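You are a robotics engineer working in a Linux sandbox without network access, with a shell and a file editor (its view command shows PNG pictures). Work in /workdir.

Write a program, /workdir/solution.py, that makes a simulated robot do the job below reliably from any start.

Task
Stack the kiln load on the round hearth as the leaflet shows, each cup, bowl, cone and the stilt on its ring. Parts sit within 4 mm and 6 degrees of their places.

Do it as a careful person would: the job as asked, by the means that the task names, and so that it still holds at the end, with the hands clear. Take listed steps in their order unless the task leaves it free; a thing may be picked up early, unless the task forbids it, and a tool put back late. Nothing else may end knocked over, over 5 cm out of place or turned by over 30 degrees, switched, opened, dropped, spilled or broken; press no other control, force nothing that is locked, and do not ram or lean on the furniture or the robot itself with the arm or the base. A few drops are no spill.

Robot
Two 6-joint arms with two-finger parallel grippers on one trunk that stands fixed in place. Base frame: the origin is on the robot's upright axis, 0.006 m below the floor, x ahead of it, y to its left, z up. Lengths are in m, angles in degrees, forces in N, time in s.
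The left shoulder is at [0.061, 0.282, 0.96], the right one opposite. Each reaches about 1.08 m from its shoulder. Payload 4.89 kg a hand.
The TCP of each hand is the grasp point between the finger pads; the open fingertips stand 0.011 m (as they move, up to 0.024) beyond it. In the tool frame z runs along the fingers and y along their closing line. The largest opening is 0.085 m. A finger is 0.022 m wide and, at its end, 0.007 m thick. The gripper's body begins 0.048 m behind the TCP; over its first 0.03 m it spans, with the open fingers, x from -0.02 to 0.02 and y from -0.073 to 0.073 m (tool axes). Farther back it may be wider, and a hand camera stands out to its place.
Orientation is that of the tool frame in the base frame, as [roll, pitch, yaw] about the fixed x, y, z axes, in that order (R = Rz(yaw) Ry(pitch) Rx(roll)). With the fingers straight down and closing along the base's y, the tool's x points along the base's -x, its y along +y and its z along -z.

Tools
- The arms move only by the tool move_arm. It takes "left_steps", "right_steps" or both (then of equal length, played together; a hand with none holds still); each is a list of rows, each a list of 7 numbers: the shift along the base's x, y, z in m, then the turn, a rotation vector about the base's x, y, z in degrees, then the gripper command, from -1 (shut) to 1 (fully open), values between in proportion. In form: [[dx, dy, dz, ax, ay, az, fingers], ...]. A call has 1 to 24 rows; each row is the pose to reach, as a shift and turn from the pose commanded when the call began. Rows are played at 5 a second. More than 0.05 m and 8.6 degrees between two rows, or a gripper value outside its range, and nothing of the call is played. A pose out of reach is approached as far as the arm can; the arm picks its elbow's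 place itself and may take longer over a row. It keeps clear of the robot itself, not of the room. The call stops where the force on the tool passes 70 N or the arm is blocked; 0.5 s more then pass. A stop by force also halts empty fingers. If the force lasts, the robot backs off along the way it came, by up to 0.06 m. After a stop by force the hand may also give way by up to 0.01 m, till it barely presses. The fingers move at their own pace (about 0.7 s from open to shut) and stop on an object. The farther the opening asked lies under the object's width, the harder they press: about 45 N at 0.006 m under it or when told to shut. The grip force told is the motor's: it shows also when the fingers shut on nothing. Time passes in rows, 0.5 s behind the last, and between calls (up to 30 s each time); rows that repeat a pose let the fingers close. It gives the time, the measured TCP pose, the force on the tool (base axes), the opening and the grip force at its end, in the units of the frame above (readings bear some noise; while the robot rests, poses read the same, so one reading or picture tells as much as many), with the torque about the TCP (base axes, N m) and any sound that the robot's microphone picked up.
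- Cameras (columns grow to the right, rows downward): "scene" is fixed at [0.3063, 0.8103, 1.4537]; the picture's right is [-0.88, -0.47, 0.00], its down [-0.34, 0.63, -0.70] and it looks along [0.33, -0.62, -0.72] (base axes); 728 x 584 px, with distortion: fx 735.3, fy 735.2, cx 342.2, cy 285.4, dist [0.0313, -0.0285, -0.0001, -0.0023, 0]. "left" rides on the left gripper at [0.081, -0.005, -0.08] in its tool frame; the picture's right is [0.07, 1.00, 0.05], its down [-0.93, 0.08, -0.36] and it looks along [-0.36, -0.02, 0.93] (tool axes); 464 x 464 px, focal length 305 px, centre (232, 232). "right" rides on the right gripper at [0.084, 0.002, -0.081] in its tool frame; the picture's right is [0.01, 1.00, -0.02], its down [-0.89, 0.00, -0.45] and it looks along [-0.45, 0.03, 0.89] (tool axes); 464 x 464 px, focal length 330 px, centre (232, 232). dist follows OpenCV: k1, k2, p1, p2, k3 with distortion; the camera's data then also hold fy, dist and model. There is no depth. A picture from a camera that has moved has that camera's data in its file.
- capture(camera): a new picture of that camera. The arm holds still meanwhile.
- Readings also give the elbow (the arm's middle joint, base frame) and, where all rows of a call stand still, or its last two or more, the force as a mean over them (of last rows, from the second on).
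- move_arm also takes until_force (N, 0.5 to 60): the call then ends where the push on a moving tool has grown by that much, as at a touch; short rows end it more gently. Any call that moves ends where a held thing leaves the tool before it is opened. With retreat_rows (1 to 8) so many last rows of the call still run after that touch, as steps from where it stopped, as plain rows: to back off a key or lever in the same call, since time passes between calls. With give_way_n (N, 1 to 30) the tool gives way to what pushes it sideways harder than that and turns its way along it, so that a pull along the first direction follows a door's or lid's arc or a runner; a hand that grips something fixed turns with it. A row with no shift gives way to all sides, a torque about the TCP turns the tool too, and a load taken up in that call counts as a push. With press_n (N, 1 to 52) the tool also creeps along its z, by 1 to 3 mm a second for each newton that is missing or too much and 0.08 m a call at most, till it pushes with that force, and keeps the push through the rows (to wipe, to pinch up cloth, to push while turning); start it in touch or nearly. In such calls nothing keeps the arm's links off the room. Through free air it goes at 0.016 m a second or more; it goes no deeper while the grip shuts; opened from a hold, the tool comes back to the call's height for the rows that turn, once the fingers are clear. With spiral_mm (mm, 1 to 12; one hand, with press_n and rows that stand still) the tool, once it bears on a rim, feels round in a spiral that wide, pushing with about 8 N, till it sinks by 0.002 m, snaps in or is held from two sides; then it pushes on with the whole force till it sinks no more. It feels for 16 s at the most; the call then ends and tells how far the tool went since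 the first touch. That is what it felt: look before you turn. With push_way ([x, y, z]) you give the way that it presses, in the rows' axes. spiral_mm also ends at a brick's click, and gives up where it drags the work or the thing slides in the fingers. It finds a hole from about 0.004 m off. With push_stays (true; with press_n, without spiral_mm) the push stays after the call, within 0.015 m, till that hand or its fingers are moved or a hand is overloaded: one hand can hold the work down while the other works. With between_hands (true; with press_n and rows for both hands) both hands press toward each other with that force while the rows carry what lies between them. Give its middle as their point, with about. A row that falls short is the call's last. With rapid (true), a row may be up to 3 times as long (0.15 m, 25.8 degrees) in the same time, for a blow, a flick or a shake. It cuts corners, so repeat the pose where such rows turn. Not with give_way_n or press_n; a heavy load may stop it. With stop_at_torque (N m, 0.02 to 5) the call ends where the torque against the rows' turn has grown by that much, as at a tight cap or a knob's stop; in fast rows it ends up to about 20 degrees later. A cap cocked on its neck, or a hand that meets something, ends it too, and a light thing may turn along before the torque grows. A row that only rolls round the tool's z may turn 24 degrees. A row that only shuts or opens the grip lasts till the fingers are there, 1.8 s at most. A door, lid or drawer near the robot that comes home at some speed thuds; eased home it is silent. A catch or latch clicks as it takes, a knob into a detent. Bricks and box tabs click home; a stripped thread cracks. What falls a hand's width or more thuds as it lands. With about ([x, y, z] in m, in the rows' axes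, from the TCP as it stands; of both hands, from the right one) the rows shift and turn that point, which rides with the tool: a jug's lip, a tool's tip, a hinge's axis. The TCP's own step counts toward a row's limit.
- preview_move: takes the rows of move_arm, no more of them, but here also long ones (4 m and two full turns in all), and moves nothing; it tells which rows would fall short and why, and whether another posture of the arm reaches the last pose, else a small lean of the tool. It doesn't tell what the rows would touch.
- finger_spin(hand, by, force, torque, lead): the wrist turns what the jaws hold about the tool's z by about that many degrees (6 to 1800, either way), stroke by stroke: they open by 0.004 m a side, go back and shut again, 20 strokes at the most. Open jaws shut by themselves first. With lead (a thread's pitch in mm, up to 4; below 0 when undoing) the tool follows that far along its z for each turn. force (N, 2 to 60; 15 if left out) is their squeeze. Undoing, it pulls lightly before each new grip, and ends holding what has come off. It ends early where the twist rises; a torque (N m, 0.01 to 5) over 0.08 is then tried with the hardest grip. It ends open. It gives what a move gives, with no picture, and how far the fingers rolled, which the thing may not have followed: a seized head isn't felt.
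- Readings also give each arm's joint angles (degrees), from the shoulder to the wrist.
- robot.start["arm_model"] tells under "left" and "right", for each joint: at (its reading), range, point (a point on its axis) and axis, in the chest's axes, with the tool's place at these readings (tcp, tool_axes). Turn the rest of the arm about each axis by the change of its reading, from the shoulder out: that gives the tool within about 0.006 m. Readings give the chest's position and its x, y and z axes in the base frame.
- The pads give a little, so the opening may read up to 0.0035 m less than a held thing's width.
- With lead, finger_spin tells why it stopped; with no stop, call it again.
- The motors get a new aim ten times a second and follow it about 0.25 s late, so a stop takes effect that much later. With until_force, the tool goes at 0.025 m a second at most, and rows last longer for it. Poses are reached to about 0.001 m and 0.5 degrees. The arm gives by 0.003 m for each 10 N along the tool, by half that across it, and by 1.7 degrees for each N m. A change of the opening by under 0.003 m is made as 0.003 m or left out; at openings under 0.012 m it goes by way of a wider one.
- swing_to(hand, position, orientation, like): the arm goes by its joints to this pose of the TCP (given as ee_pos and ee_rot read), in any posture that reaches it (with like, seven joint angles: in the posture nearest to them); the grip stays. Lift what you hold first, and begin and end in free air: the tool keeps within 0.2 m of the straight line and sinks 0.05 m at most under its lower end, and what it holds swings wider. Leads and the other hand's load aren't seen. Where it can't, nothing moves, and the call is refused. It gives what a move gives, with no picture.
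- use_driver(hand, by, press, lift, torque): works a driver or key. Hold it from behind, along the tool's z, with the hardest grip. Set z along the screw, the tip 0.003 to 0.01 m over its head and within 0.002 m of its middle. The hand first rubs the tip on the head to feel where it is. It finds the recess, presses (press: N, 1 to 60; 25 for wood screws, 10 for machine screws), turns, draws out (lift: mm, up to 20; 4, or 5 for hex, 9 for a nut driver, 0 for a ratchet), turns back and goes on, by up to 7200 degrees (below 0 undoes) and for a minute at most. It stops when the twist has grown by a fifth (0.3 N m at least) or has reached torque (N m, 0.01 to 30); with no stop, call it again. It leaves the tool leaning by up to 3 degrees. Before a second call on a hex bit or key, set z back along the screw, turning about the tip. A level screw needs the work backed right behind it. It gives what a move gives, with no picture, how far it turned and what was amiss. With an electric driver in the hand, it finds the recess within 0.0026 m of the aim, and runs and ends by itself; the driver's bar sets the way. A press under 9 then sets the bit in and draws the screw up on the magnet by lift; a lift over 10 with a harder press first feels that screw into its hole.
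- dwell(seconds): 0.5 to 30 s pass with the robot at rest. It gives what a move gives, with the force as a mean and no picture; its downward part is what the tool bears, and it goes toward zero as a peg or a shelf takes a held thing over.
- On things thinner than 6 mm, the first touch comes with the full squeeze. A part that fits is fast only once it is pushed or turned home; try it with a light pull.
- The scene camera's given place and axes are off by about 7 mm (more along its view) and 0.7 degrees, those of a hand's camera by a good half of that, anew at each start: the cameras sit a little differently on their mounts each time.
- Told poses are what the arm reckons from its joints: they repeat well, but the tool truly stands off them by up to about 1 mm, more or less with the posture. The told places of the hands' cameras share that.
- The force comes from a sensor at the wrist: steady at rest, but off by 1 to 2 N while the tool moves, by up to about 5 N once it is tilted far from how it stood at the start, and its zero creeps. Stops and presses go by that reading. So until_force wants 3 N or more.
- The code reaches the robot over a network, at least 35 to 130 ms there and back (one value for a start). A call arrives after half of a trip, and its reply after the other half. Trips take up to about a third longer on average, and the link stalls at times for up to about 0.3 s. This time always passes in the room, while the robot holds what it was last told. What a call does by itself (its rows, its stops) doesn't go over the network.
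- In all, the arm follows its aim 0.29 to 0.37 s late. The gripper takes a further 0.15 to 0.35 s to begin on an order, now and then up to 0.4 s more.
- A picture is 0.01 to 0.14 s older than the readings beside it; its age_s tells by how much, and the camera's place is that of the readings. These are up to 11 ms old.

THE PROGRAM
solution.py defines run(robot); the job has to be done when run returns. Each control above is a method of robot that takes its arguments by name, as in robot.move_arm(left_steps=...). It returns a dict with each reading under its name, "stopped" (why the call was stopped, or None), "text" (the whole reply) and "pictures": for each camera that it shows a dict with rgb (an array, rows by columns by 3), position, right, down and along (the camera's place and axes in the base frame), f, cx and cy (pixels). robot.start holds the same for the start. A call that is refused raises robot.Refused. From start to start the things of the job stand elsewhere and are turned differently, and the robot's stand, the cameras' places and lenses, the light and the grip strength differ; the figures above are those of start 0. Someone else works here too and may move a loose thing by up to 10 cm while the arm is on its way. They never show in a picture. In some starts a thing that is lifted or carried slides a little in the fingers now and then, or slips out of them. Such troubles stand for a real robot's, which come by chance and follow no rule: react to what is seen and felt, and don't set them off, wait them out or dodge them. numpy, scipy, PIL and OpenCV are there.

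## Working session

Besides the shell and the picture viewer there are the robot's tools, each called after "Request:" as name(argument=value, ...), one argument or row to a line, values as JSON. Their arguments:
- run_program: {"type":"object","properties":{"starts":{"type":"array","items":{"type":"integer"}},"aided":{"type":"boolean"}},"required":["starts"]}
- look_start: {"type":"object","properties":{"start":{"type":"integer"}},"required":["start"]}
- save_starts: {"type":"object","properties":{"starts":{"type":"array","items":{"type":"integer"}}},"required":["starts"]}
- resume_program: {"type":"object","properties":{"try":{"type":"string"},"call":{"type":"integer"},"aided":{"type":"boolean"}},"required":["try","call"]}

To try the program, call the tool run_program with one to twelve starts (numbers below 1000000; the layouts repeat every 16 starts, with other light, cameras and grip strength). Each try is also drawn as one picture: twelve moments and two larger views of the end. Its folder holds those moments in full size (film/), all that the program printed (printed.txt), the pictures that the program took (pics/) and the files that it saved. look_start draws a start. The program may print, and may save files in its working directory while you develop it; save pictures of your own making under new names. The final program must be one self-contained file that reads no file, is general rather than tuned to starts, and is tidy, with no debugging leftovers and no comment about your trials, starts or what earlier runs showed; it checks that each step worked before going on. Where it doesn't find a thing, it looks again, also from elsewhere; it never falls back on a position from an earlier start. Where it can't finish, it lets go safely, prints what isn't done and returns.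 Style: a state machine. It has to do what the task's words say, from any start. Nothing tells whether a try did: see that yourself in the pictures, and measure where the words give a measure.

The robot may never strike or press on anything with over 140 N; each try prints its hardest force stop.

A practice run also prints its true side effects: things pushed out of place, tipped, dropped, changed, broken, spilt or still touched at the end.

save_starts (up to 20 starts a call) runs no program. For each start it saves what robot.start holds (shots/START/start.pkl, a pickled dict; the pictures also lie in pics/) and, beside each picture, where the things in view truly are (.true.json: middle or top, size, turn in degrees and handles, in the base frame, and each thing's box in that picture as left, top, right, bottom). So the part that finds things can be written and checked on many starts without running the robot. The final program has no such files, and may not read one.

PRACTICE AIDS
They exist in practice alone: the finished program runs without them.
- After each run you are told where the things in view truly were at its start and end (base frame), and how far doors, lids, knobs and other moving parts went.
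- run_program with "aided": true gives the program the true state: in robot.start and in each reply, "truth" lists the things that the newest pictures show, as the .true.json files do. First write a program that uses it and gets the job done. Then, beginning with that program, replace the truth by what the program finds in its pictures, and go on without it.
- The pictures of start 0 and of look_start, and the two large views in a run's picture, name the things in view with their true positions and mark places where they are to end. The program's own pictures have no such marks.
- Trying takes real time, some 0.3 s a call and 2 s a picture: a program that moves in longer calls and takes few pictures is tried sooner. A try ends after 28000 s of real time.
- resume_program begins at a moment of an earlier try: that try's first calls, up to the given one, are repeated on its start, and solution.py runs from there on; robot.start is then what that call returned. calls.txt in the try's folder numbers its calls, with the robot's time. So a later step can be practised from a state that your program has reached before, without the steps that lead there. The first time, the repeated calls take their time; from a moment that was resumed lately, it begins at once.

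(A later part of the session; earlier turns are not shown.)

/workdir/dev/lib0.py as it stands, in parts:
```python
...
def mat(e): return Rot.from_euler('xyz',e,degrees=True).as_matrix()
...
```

View /workdir/dev/a.png

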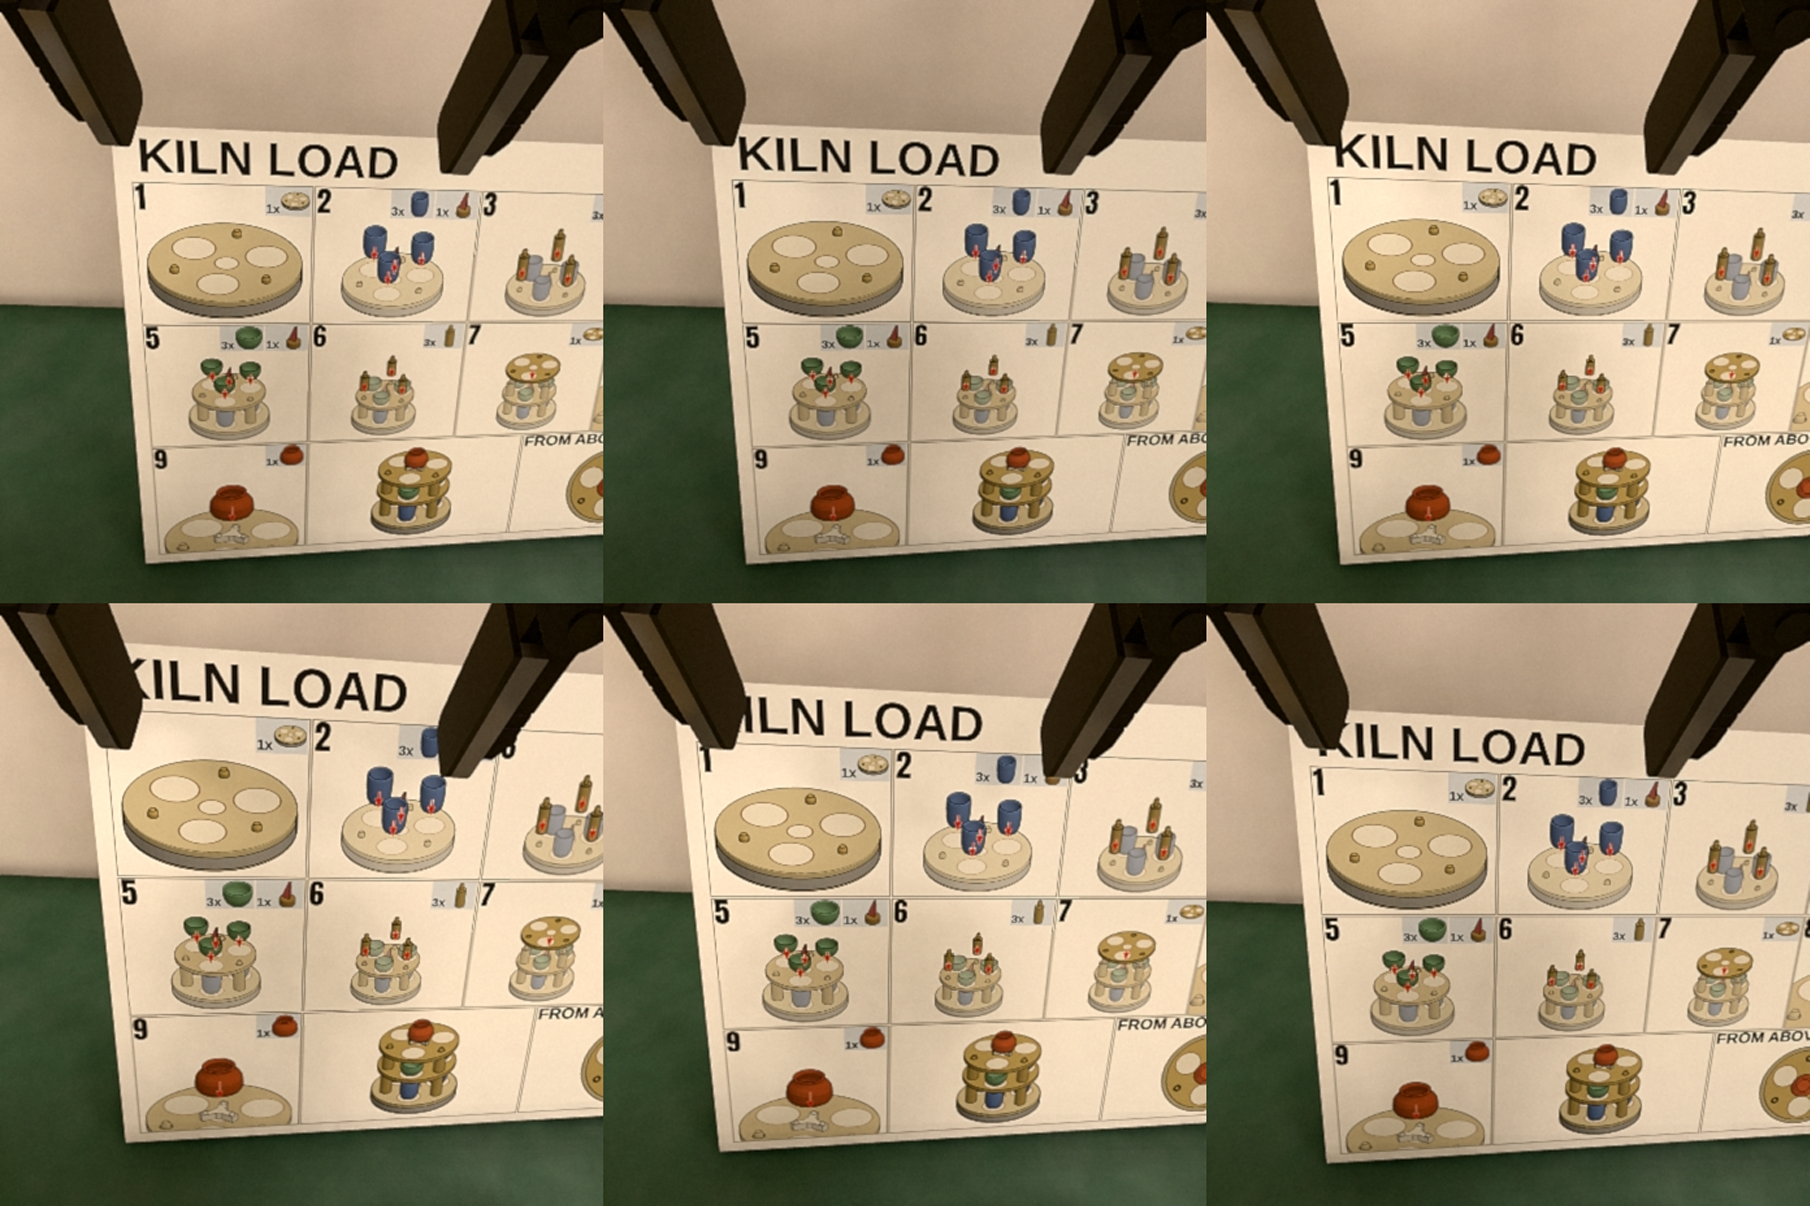

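View /workdir/dev/b.png

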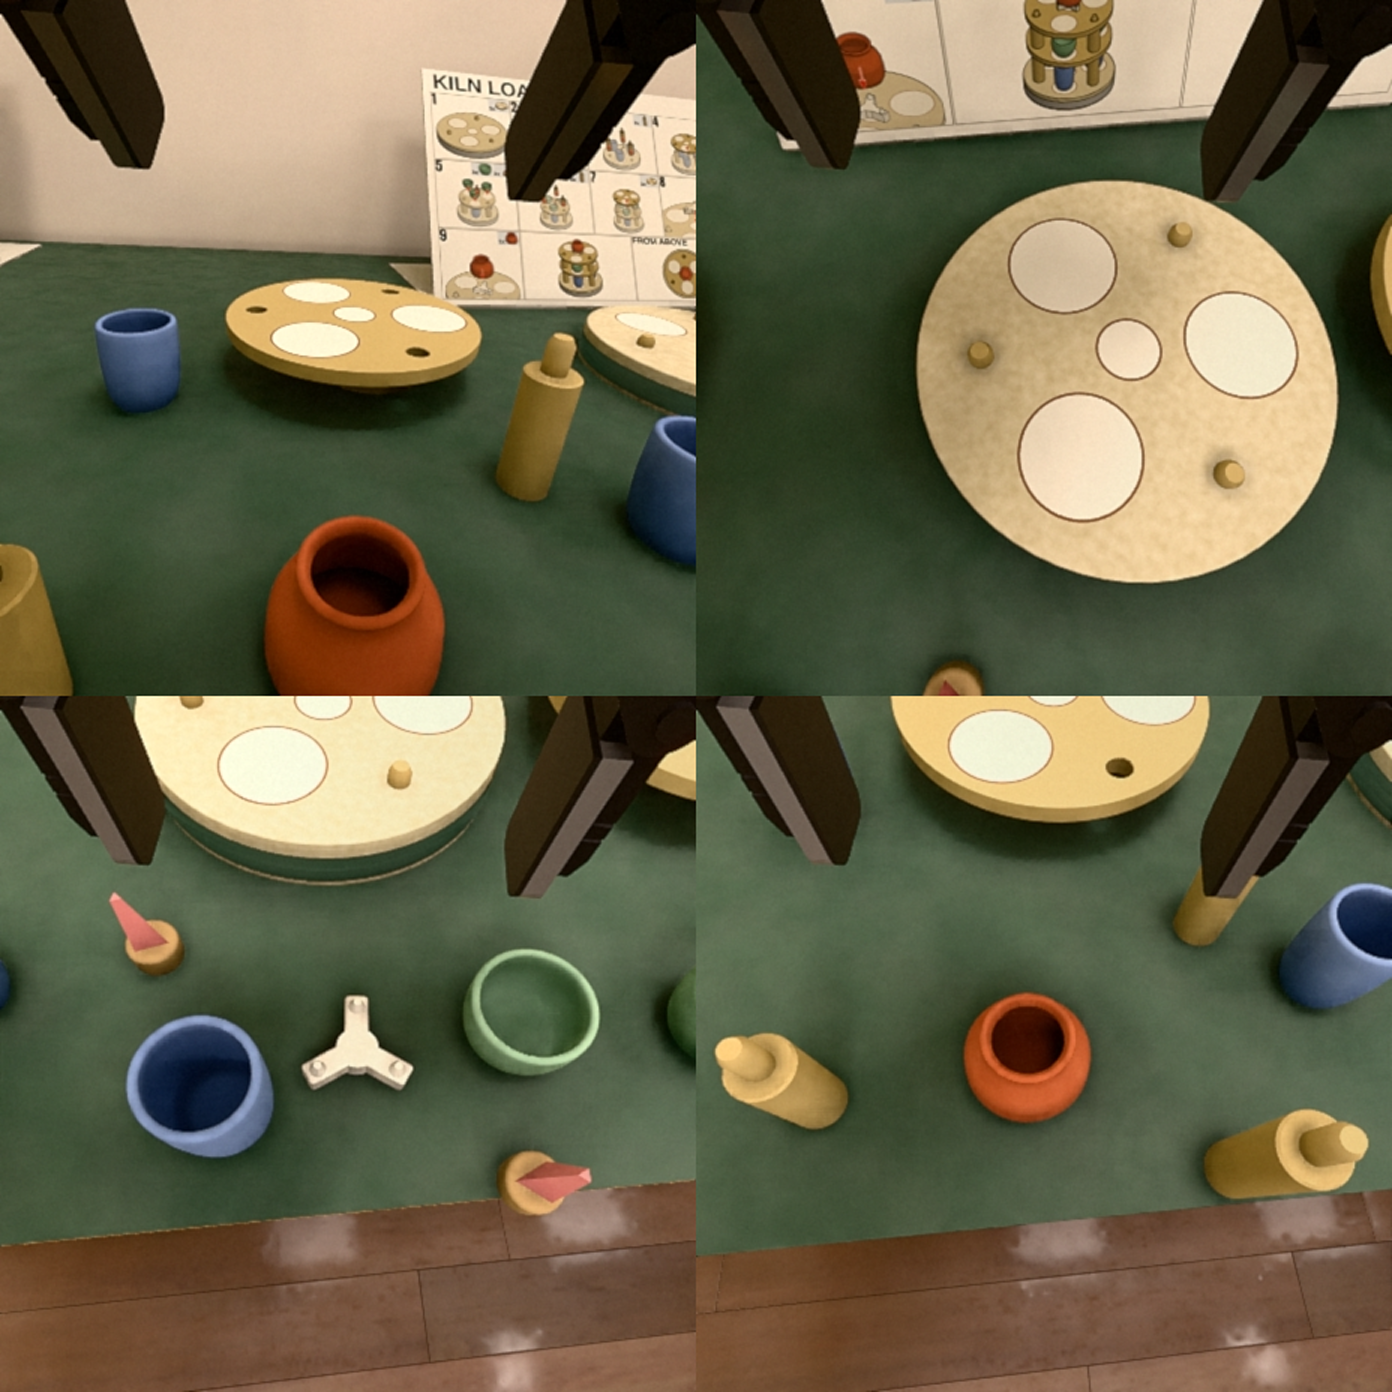

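Request:
save_starts(
  starts=[16,17,18,19,20,21,22,23,24,25,26,27,28,29,30,31,32,48,1000,50001],
)

```text
shots/16: start.pkl, pics/000_scene.true.json, pics/000_right.true.json, pics/000_left.true.json
shots/17: start.pkl, pics/000_scene.true.json, pics/000_right.true.json, pics/000_left.true.json
shots/18: start.pkl, pics/000_scene.true.json, pics/000_right.true.json, pics/000_left.true.json
shots/19: start.pkl, pics/000_scene.true.json, pics/000_right.true.json, pics/000_left.true.json
shots/20: start.pkl, pics/000_scene.true.json, pics/000_right.true.json, pics/000_left.true.json
shots/21: start.pkl, pics/000_scene.true.json, pics/000_right.true.json, pics/000_left.true.json
shots/22: start.pkl, pics/000_scene.true.json, pics/000_right.true.json, pics/000_left.true.json
shots/23: start.pkl, pics/000_scene.true.json, pics/000_right.true.json, pics/000_left.true.json
shots/24: start.pkl, pics/000_scene.true.json, pics/000_right.true.json, pics/000_left.true.json
shots/25: start.pkl, pics/000_scene.true.json, pics/000_right.true.json, pics/000_left.true.json
shots/26: start.pkl, pics/000_scene.true.json, pics/000_right.true.json, pics/000_left.true.json
shots/27: start.pkl, pics/000_scene.true.json, pics/000_right.true.json, pics/000_left.true.json
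shots/28: start.pkl, pics/000_scene.true.json, pics/000_right.true.json, pics/000_left.true.json
shots/29: start.pkl, pics/000_scene.true.json, pics/000_right.true.json, pics/000_left.true.json
shots/30: start.pkl, pics/000_scene.true.json, pics/000_right.true.json, pics/000_left.true.json
shots/31: start.pkl, pics/000_scene.true.json, pics/000_right.true.json, pics/000_left.true.json
shots/32: start.pkl, pics/000_scene.true.json, pics/000_right.true.json, pics/000_left.true.json
shots/48: start.pkl, pics/000_scene.true.json, pics/000_right.true.json, pics/000_left.true.json
shots/1000: start.pkl, pics/000_scene.true.json, pics/000_right.true.json, pics/000_left.true.json
shots/50001: start.pkl, pics/000_scene.true.json, pics/000_right.true.json, pics/000_left.true.json
```

```bash
cd /workdir; python3 - <<'E'
import json,pickle,numpy as np,sys
sys.path.insert(0,'dev')
from lib0 import *
np.set_printoptions(precision=3,suppress=True,linewidth=200)
for s in list(range(20))+[32,48]:
    T={}
    for c in ['scene','left','right']:
        for t in json.load(open(f'/workdir/shots/{s}/pics/000_{c}.true.json'))['things']:
            T[(t['name'],tuple(t['centre']))]=t
    sh=sorted([t['centre'] for t in T.values() if 'shelf' in t['name']],key=lambda c:c[1])
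    P=np.array([t['centre'] for t in T.values() if 'shelf' not in t['name']])
    d=pickle.load(open(f'shots/{s}/start.pkl','rb'))
    dist=lambda p:min(np.hypot(p[0]-.06,p[1]-.42),np.hypot(p[0]-.06,p[1]+.42))
    m=np.mean(sh,0)
    print(s,sh,[t['size'][0] for t in T.values() if 'shelf' in t['name']][0],'reach h %.2f parts %.2f'%(dist(m),max(map(dist,P))),P.min(0)[:2],P.max(0)[:2],np.array(d['left_ee_pos']).round(2),np.array(d['right_ee_pos']).round(2))
A=[]
import glob
for f in glob.glob('shots/*/start.pkl'):
    d=pickle.load(open(f,'rb'))
    for h in ['left','right']:
        c=d['pictures'][h];R=mat(d[h+'_ee_rot'])
        A.append([*(R.T@(np.array(c['position'])-d[h+'_ee_pos'])),*(R.T@c['along']),c['f'],c['cx'],c['cy'],'dist' in c,*c['rgb'].shape[:2],*R[:,0],*d['chest position'],*np.abs(d['arm_model'][h]['point'][0])])
A=np.array(A,float);print(A.min(0));print(A.max(0))
print({pickle.load(open(f,'rb'))['pictures']['scene'].get('model') for f in glob.glob('shots/*/start.pkl')})
E
```

```text
0 [[0.896, -0.092, 0.717], [0.838, 0.443, 0.717]] 0.188 reach h 0.84 parts 0.75 [ 0.569 -0.246] [0.767 0.576] [0.65 0.29 1.  ] [ 0.59 -0.19  1.02]
1 [[0.948, -0.237, 0.802], [0.829, 0.341, 0.802]] 0.185 reach h 0.91 parts 0.99 [ 0.551 -0.384] [1.013 0.525] [0.58 0.25 1.03] [ 0.54 -0.14  1.01]
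2 [[0.933, -0.27, 0.759], [0.91, 0.148, 0.759]] 0.162 reach h 0.93 parts 0.77 [ 0.663 -0.386] [0.797 0.335] [0.61 0.23 0.99] [ 0.65 -0.38  0.98]
3 [[0.897, -0.454, 0.736], [0.945, -0.021, 0.736]] 0.166 reach h 0.88 parts 0.96 [ 0.65  -0.556] [0.977 0.148] [0.65 0.01 0.95] [ 0.54 -0.36  1.  ]
4 [[0.842, -0.545, 0.843], [0.944, 0.029, 0.843]] 0.185 reach h 0.85 parts 0.95 [ 0.572 -0.622] [0.986 0.219] [0.47 0.08 1.14] [ 0.66 -0.41  1.07]
5 [[1.012, -0.052, 0.73], [0.87, 0.397, 0.73]] 0.182 reach h 0.92 parts 0.87 [ 0.632 -0.226] [0.874 0.47 ] [0.56 0.35 1.04] [ 0.56 -0.19  0.95]
6 [[0.773, -0.405, 0.758], [0.909, 0.073, 0.758]] 0.169 reach h 0.82 parts 0.94 [ 0.536 -0.515] [0.961 0.307] [ 0.56 -0.01  1.05] [ 0.53 -0.51  1.  ]
7 [[0.908, -0.127, 0.759], [0.835, 0.369, 0.759]] 0.164 reach h 0.86 parts 0.77 [ 0.551 -0.306] [0.816 0.464] [0.57 0.32 1.01] [ 0.67 -0.26  1.02]
8 [[0.821, -0.413, 0.752], [0.909, 0.105, 0.752]] 0.172 reach h 0.85 parts 0.82 [ 0.562 -0.47 ] [0.872 0.315] [0.63 0.21 1.04] [ 0.52 -0.22  0.99]
9 [[0.966, -0.139, 0.684], [0.877, 0.358, 0.684]] 0.173 reach h 0.92 parts 0.82 [ 0.623 -0.243] [0.859 0.437] [0.52 0.42 0.94] [ 0.56 -0.61  0.9 ]
10 [[0.964, -0.279, 0.682], [0.972, 0.189, 0.682]] 0.155 reach h 0.98 parts 0.87 [ 0.71  -0.416] [0.925 0.409] [0.66 0.37 0.98] [ 0.55 -0.24  0.95]
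11 [[0.907, -0.36, 0.79], [0.97, 0.164, 0.79]] 0.201 reach h 0.94 parts 0.83 [ 0.609 -0.458] [0.827 0.287] [0.66 0.28 1.03] [ 0.66 -0.31  1.1 ]
12 [[0.887, -0.555, 0.762], [1.018, -0.021, 0.762]] 0.195 reach h 0.90 parts 0.85 [ 0.655 -0.65 ] [0.861 0.187] [0.55 0.09 0.97] [ 0.5  -0.46  1.05]
13 [[0.943, -0.276, 0.822], [0.92, 0.268, 0.822]] 0.182 reach h 0.97 parts 0.75 [ 0.643 -0.406] [0.805 0.417] [0.53 0.19 1.04] [ 0.65 -0.32  1.12]
14 [[0.618, -0.218, 0.77], [0.908, 0.1, 0.77]] 0.176 reach h 0.79 parts 0.89 [ 0.38  -0.136] [0.942 0.337] [0.62 0.25 0.98] [ 0.63 -0.2   1.  ]
15 [[0.796, -0.467, 0.807], [0.917, 0.064, 0.807]] 0.188 reach h 0.83 parts 0.84 [ 0.535 -0.524] [0.878 0.273] [0.67 0.23 1.06] [ 0.68 -0.32  1.07]
16 [[0.896, -0.092, 0.717], [0.838, 0.443, 0.717]] 0.188 reach h 0.84 parts 0.75 [ 0.569 -0.246] [0.767 0.576] [0.71 0.38 1.  ] [ 0.67 -0.29  0.94]
17 [[0.948, -0.237, 0.802], [0.829, 0.341, 0.802]] 0.185 reach h 0.91 parts 0.99 [ 0.551 -0.384] [1.013 0.525] [0.69 0.4  1.06] [ 0.62 -0.16  1.07]
18 [[0.933, -0.27, 0.759], [0.91, 0.148, 0.759]] 0.162 reach h 0.93 parts 0.77 [ 0.663 -0.386] [0.797 0.335] [0.53 0.17 0.98] [ 0.73 -0.33  1.  ]
19 [[0.897, -0.454, 0.736], [0.945, -0.021, 0.736]] 0.166 reach h 0.88 parts 0.96 [ 0.65  -0.556] [0.977 0.148] [0.55 0.09 0.98] [ 0.64 -0.44  0.95]
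32 [[0.896, -0.092, 0.717], [0.838, 0.443, 0.717]] 0.188 reach h 0.84 parts 0.75 [ 0.569 -0.246] [0.767 0.577] [0.64 0.24 0.96] [ 0.57 -0.21  0.99]
48 [[0.896, -0.092, 0.717], [0.838, 0.443, 0.717]] 0.188 reach h 0.84 parts 0.75 [ 0.569 -0.246] [0.767 0.576] [0.62 0.28 0.92] [ 0.67 -0.24  1.  ]
[  0.073  -0.007  -0.085  -0.505  -0.068   0.862 283.6   232.    232.      0.    464.    464.     -1.     -0.003  -0.003  -0.     -0.      0.96    0.06    0.42    0.   ]
[  0.086   0.006  -0.077  -0.351   0.069   0.936 358.1   232.    232.      0.    464.    464.     -1.      0.005   0.002   0.      0.      0.96    0.06    0.42    0.   ]
{'radial'}
```

```bash
cd /workdir; cat > dev/p1_arm.py <<'E'
import math
from collections import namedtuple

import cv2
import numpy as np
from scipy.optimize import least_squares
from scipy.spatial.transform import Rotation

# --------------------------------------------------------------------------
# Geometry
# --------------------------------------------------------------------------

HANDS = ("left", "right")
SIDE = {"left": 1.0, "right": -1.0}
OTHER = {"left": "right", "right": "left"}
UP = np.array([0.0, 0.0, 1.0])

Pose = namedtuple("Pose", "p R")


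def norm(v):
    return float(np.linalg.norm(v))


def unit(v):
    return v / np.maximum(np.linalg.norm(v, axis=-1, keepdims=True), 1e-12)


def wrap(angle, period=360.0):
    return (angle + period / 2) % period - period / 2


def heading(angle):
    return np.array([math.cos(math.radians(angle)), math.sin(math.radians(angle)), 0.0])


def azimuth(v):
    return math.degrees(math.atan2(v[1], v[0]))


def turn(rotvec):
    """Rotation matrix of a rotation vector in degrees."""
    return cv2.Rodrigues(np.radians(np.asarray(rotvec, float)))[0]


def turn_between(R0, R1):
    return Rotation.from_matrix(R1 @ R0.T).as_rotvec(degrees=True)


def turn_onto(a, b):
    """Shortest rotation that takes the unit vector a to b."""
    axis = np.cross(a, b)
    return turn(unit(axis) * math.degrees(math.atan2(norm(axis), a @ b)))


def angle_between(a, b):
    return math.degrees(math.atan2(norm(np.cross(a, b)), a @ b))


def tool_axes(yaw, lean, roll=0.0):
    """Fingers down, leaning towards the heading yaw; unrolled, the camera is on that side."""
    return (turn(UP * yaw) @ turn([0, -lean, 0]) @ np.diag([1.0, -1.0, -1.0])
            @ turn(UP * roll))


def shifted(pose, by):
    return Pose(pose.p + by, pose.R)


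def at_height(pose, z):
    return Pose(np.array([pose.p[0], pose.p[1], z]), pose.R)


def blend(a, b, s):
    return Pose(a.p + s * (b.p - a.p), turn(s * turn_between(a.R, b.R)) @ a.R)


# --------------------------------------------------------------------------
# Arm kinematics and motion
# --------------------------------------------------------------------------

UPPER_ARM, FOREARM, WRIST_OFFSET, WRIST_LINK, TOOL_LENGTH = 0.425, 0.392, 0.134, 0.1, 0.242
JOINT_LOW = np.array([-120.0, -40.0, 14.0, -60.0, 25.0, -168.0])
JOINT_HIGH = np.array([120.0, 106.0, 155.0, 267.0, 155.0, 168.0])
FULL_OPENING = 0.085


def shoulder(hand):
    return np.array([0.06, 0.42 * SIDE[hand], 0.96])


def joints_for(hand, pose, flipped=False):
    """The six joint angles for a pose, or None if it is not comfortably within reach.

    In the flipped posture the wrist stands above a level tool instead of below it.
    """
    side, z = SIDE[hand], pose.R[:, 2]
    wrist = pose.p - TOOL_LENGTH * z - shoulder(hand)
    if norm(wrist[:2]) < 0.22:
        return None
    plane = azimuth(wrist) + side * math.degrees(math.asin(WRIST_OFFSET / norm(wrist[:2])))
    out, across = heading(plane), heading(plane + 90)
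    j5 = math.acos(np.clip(-side * z @ across, -1, 1)) * (-1 if flipped else 1)
    link = unit(np.cross(z, across)) * (-1 if flipped else 1)
    r, h = (wrist - WRIST_LINK * link) @ out, (wrist - WRIST_LINK * link)[2]
    bend = (r * r + h * h - UPPER_ARM ** 2 - FOREARM ** 2) / (2 * UPPER_ARM * FOREARM)
    if abs(bend) > 1:
        return None
    j3 = math.acos(bend)
    j2 = math.atan2(r, h) - math.atan2(FOREARM * math.sin(j3), UPPER_ARM + FOREARM * bend)
    j4 = math.degrees(j2 + j3 - math.atan2(link @ out, link[2])) + 90
    j6 = -side * math.atan2(np.cross(-link, pose.R[:, 0]) @ z, -link @ pose.R[:, 0])
    q = np.array([-side * plane, math.degrees(j2), math.degrees(j3), wrap(j4 - 105) + 105,
                  math.degrees(j5), math.degrees(j6)])
    folded = np.array([*q[:4], abs(q[4]), q[5]])
    return q if np.all((folded >= JOINT_LOW) & (folded <= JOINT_HIGH)) else None


def arm_chain(hand, q):
    """Elbow, end of the forearm, the two wrist centres, and the tool's pose."""
    side = SIDE[hand]
    out, across = heading(-side * q[0]), heading(90 - side * q[0])

    def slanted(angle):
        return out * math.sin(math.radians(angle)) + UP * math.cos(math.radians(angle))

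    elbow = shoulder(hand) + UPPER_ARM * slanted(q[1])
    forearm_end = elbow + FOREARM * slanted(q[1] + q[2])
    first_wrist = forearm_end - side * WRIST_OFFSET * across
    link = slanted(q[1] + q[2] - q[3] + 90)
    wrist = first_wrist + WRIST_LINK * link
    j5 = math.radians(q[4])
    z = np.cross(across, link) * math.sin(j5) - side * across * math.cos(j5)
    x = turn(-side * q[5] * z) @ -link
    tool = Pose(wrist + TOOL_LENGTH * z, np.column_stack([x, np.cross(z, x), z]))
    return elbow, forearm_end, first_wrist, wrist, tool


class Arm:
    """One arm: its latest readings, the pose it was last told, and its basic moves."""

    ROW_SHIFT, ROW_TURN = 0.045, 8.0

    def __init__(self, robot, hand):
        self.robot, self.hand = robot, hand
        self.read(robot.start)
        self.aim = self.pose
        self.opening = FULL_OPENING
        picture = robot.start["pictures"][hand]
        axes = np.column_stack([picture["right"], picture["down"], picture["along"]])
        self.mount = Pose(self.pose.R.T @ (np.array(picture["position"]) - self.pose.p),
                          self.pose.R.T @ axes)

    def read(self, reply):
        def value(name):
            return np.array(reply[self.hand + "_" + name], float)

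        self.pose = Pose(value("ee_pos"),
                         Rotation.from_euler("xyz", value("ee_rot"), degrees=True).as_matrix())
        self.force = value("force")
        self.width = float(value("width"))
        self.joints = np.delete(value("joint angles"), 2)
        self.stopped = reply["stopped"]

    @property
    def flipped(self):
        return self.joints[4] < 0

    def play(self, poses, **options):
        """Send poses as rows. Returns False if the arm was stopped or fell short."""
        grip = float(np.clip(2 * self.opening / FULL_OPENING - 1, -1, 1))
        for first in range(0, len(poses), 24):
            batch = poses[first:first + 24]
            rows = [[*map(float, pose.p - self.aim.p),
                     *map(float, turn_between(self.aim.R, pose.R)), grip] for pose in batch]
            self.read(self.robot.move_arm(**{self.hand + "_steps": rows}, **options))
            self.aim = batch[-1]
            if self.stopped or norm(self.aim.p - self.pose.p) > 0.006:
                self.aim = self.pose
                return False
        return True

    def rows_along(self, path, pace=1.0):
        """Rows that follow a chain of poses from the present aim, easing in and out."""
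        chain = [self.aim, *path]
        lengths = [max(norm(b.p - a.p) / self.ROW_SHIFT,
                       norm(turn_between(a.R, b.R)) / self.ROW_TURN, 1e-6) / pace
                   for a, b in zip(chain, chain[1:])]
        marks = np.concatenate([[0], np.cumsum(lengths)])
        steps = np.array([0.5, *[1.0] * max(0, math.ceil(marks[-1] - 1.2)), 0.55, 0.15])
        rows = []
        for done in np.cumsum(steps) / steps.sum() * marks[-1]:
            i = min(np.searchsorted(marks, done), len(lengths)) - 1
            rows.append(blend(chain[i], chain[i + 1], (done - marks[i]) / lengths[i]))
        return rows + [chain[-1]]

    def move(self, *path, pace=1.0, **options):
        return self.play(self.rows_along(path, pace), **options)

    def joint_path(self, start, goal):
        """Poses between two poses along which no joint passes its end."""
        q0 = joints_for(self.hand, start, self.flipped)
        q0 = self.joints if q0 is None else q0
        q1 = joints_for(self.hand, goal, self.flipped)
        count = 2 + int(np.abs(q1 - q0).max() / 10)
        return [at_height(arm_chain(self.hand, q0 + s * (q1 - q0))[-1],
                          start.p[2] + s * (goal.p[2] - start.p[2]))
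                for s in np.arange(1, count) / count] + [goal]

    def set_opening(self, opening):
        self.opening = float(np.clip(opening, 0, FULL_OPENING))
        self.play([self.aim] * 2)

    def camera_over(self, point, R, distance):
        """The tool pose with axes R whose camera looks at a point from a distance."""
        return Pose(point - R @ (self.mount.p + distance * self.mount.R[:, 2]), R)
E
sed -i 's/for first in range(0, len(poses), 24):/for first in range(0, len(poses), 22):/; s/poses\[first:first + 24\]/poses[first:first + 22]/' dev/p1_arm.py
cat > dev/collect.py <<'E'

import pickle
def run(robot):
    arms={h:Arm(robot,h) for h in HANDS}
    truth={}; shots=[]
    def note(o):
        for t in o.get('truth',[]): truth[(t['name'],tuple(np.round(t['centre'],2)))]=t
    note(robot.start)
    def snap(h,tag):
        o=robot.capture(camera=h); note(o); p=dict(o['pictures'][h]); a=arms[h]
        p.update(hand=h,tag=tag,tool=(a.pose.p,a.pose.R),width=a.width,truth=o.get('truth')); shots.append(p)
    def go(h,pose):
        a=arms[h]
        q=joints_for(h,pose)
        if q is None: return False
        ok=a.move(*a.joint_path(a.aim,pose))
        if not ok or np.abs(q-a.joints).max()>2: print('odd',ok,a.stopped,np.round(q-a.joints,1))
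        return True
    def view(h,pt,d,opts,tag):
        a=arms[h]; A=azimuth(pt-shoulder(h))+SIDE[h]*10
        for dy,lean in opts:
            if go(h,a.camera_over(pt,tool_axes(A-SIDE[h]*dy,lean),d)):
                snap(h,tag); return True
        return False
    def park(h): go(h,Pose(np.array([0.5,0.5*SIDE[h],1.1]),tool_axes(-20*SIDE[h],25)))
    for h in HANDS: park(h)
    for h in HANDS:
        for y in (0.38,0.12):
            view(h,np.array([0.8,y*SIDE[h],0.73]),0.52,[(25,25)],'high')
        park(h)
    T=list(truth.values())
    sh=sorted([np.array(t['centre']) for t in T if 'shelf' in t['name']],key=lambda c:c[1])
    mid=(sh[0]+sh[-1])/2; row=unit(sh[-1]-sh[0]); front=np.cross(UP,row); tz=min(t['foot_top_z'][0] for t in T)
    done=set()
    for h in HANDS:
        s=SIDE[h]; near=sh[-1] if h=='left' else sh[0]
        for u,v in ((0.38,0.13),(0.22,0.17),(0.07,0.17)):
            pt=mid+s*u*row+v*front; pt[2]=tz
            view(h,pt,0.34,[(25,25),(20,35),(20,45)],'mid')
        view(h,mid,0.28,[(25,25),(20,35),(20,45),(20,55)],'hearth')
        for o in ([(20,25),(20,35)],[(20,55)],[(90,25),(80,15),(70,25),(50,25)],[(180,0),(180,-10),(180,-20)],[(270,20),(280,15),(290,25),(310,25)]):
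            view(h,near,0.26,o,'cal')
        for t in T:
            c=np.array(t['centre'])
            if 'shelf' in t['name'] or t['name'] in done or (h=='left' and (c-mid)@row<0): continue
            A=azimuth(c-shoulder(h))+s*10
            pose=Pose(np.array([c[0],c[1],tz+0.125]),tool_axes(A-s*25,30))
            if joints_for(h,pose) is not None and go(h,pose):
                snap(h,t['name']); done.add(t['name'])
        park(h)
    pickle.dump(dict(shots=shots,truth=list(truth.values())),open('data.pkl','wb'))
    print(len(shots),len(truth))
E
cat dev/p1_arm.py dev/collect.py > solution.py
python3 - <<'E'
import sys,pickle;sys.path.insert(0,'/workdir')
from solution import *
d=pickle.load(open('/workdir/shots/0/start.pkl','rb'))
for h in HANDS:
    P=Pose(np.array(d[h+'_ee_pos']),Rotation.from_euler('xyz',d[h+'_ee_rot'],degrees=True).as_matrix())
    q=joints_for(h,P);print(q,d[h+'_joint angles'],arm_chain(h,q)[-1].p)
P=Pose(np.array([0.6217,0.4565,0.8458]),tool_axes(180,-45));print(joints_for('left',P),'[-25.2, 28.7, 0.0, 137.9, 208.3, 72.5, -18.9]')
for h in HANDS:
  for fl in (0,1):
    P=Pose(np.array([0.8,0.1,0.8458]),tool_axes(10,70,90));q=joints_for(h,P,fl);T=arm_chain(h,q)[-1];print(q,T.p,norm(turn_between(T.R,P.R)))
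E
```

```text
[ -0.40846897  15.96010418  92.51435366 108.47445785  90.
  -0.40846897] [-0.4, 16.0, 0.0, 92.5, 108.5, 90.0, -0.4] [0.6496 0.2902 1.0024]
[ 10.16522065  12.06538694  94.88905827 106.95444521  90.
  10.16522065] [10.2, 12.1, 0.0, 94.9, 107.0, 90.0, 10.2] [ 0.5913 -0.1886  1.0193]
[-25.31266673  28.99306932 137.95838581 209.06465978  72.40245995
 -18.49195102] [-25.2, 28.7, 0.0, 137.9, 208.3, 72.5, -18.9]
[ 22.55974371  60.31038307  88.05131536 215.00495328 120.37933136
 102.31954183] [0.8    0.1    0.8458] 1.9345478806588602e-14
[  22.55974371   49.92301329   73.03327962    9.59954776 -120.37933136
  -77.68045817] [0.8    0.1    0.8458] 2.1532726345770583e-14
[ 32.00268134  67.13472959  70.50462074 206.20626665 110.61311021
 -82.13135485] [0.8    0.1    0.8458] 1.3781070214958906e-14
[  32.00268134   59.83447847   52.96598436    1.36737915 -110.61311021
   97.86864515] [0.8    0.1    0.8458] 2.7273904398363992e-14
```

Request:
run_program(
  starts=[0],
  aided=true,
)

```text
start 0: the program ran to its end; ended at 117 s after 64 calls; force stops 0; side effects: none; picture: runs/004_start0/film.png
truly, at the start (base frame, m): witness cone middle [0.607, 0.021, 0.699], turned -88.0 degrees; raw-glazed cup middle [0.677, 0.284, 0.705], turned -39.0 degrees; tall kiln prop middle [0.708, 0.347, 0.721], turned 93.0 degrees; raw-glazed cup middle [0.767, 0.576, 0.705], turned -150.0 degrees; tall kiln prop middle [0.753, -0.122, 0.721], turned 23.0 degrees; raw-glazed cup middle [0.63, 0.153, 0.705], turned 153.0 degrees; tall kiln prop middle [0.569, 0.337, 0.721], turned 168.0 degrees; kiln shelf middle [0.838, 0.443, 0.717], turned -116.0 degrees; witness cone middle [0.707, 0.2, 0.699], turned 83.0 degrees; raw-glazed bowl middle [0.678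, 0.024, 0.694], turned -73.0 degrees; short kiln prop middle [0.588, 0.54, 0.715], turned -66.0 degrees; raw-glazed bowl middle [0.688, -0.076, 0.694], turned 39.0 degrees; short kiln prop middle [0.744, -0.197, 0.715], turned 119.0 degrees; raw-glazed bowl middle [0.67, -0.2, 0.694], turned -136.0 degrees; short kiln prop middle [0.727, -0.246, 0.715], turned -155.0 degrees; kiln shelf middle [0.896, -0.092, 0.717], turned -64.0 degrees
truly, at the end (base frame, m): raw-glazed cup middle [0.677, 0.284, 0.705], turned -39.0 degrees; tall kiln prop middle [0.708, 0.347, 0.721], turned 93.0 degrees; raw-glazed cup middle [0.767, 0.576, 0.705], turned -150.0 degrees; tall kiln prop middle [0.753, -0.122, 0.721], turned 23.0 degrees; raw-glazed cup middle [0.63, 0.153, 0.705], turned 153.0 degrees; tall kiln prop middle [0.569, 0.337, 0.721], turned 168.0 degrees; kiln shelf middle [0.838, 0.443, 0.717], turned -116.0 degrees; witness cone middle [0.707, 0.2, 0.699], turned 83.0 degrees; short kiln prop middle [0.588, 0.54, 0.715], turned -66.0 degrees; raw-glazed bowl middle [0.688, -0.076, 0.694], turned 39.0 degrees; short kiln prop middle [0.744, -0.197, 0.715], turned 119.0 degrees; raw-glazed bowl middle [0.67, -0.2, 0.694], turned -136.0 degrees; short kiln prop middle [0.727, -0.246, 0.715], turned -155.0 degrees; kiln shelf middle [0.896, -0.092, 0.717], turned -64.0 degrees; kiln stilt middle [0.658, 0.101, 0.685], turned 34.0 degrees; raw-glazed pot middle [0.614, 0.44, 0.699], turned -91.0 degrees
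27 16
```

```bash
cd /workdir; cat > dev/sheet.py <<'E'
import sys,pickle,cv2,numpy as np
def sheet(ims,cols,size,out):
    ims=[cv2.resize(i,(size,size*i.shape[0]//i.shape[1]),interpolation=cv2.INTER_AREA if size<i.shape[1] else cv2.INTER_CUBIC) for i in ims]
    H=max(i.shape[0] for i in ims); ims=[cv2.copyMakeBorder(i,0,H-i.shape[0],0,0,cv2.BORDER_CONSTANT) for i in ims]
    while len(ims)%cols: ims.append(ims[0]*0)
    cv2.imwrite(out,np.vstack([np.hstack(ims[i:i+cols]) for i in range(0,len(ims),cols)]))
if __name__=='__main__':
    d=pickle.load(open(sys.argv[1],'rb'))
    sheet([s['rgb'][:,:,::-1] for s in d['shots']],7,230,'/workdir/dev/a.png')
    print([s['tag'] for s in d['shots']])
E
python3 dev/sheet.py runs/004_start0/data.pkl
```

```text
['high', 'high', 'high', 'high', 'mid', 'mid', 'mid', 'hearth', 'cal', 'cal', 'cal', 'cal', 'cal', 'raw-glazed cup', 'tall kiln prop', 'witness cone', 'short kiln prop', 'mid', 'mid', 'mid', 'hearth', 'cal', 'cal', 'cal', 'cal', 'cal', 'raw-glazed bowl']
```

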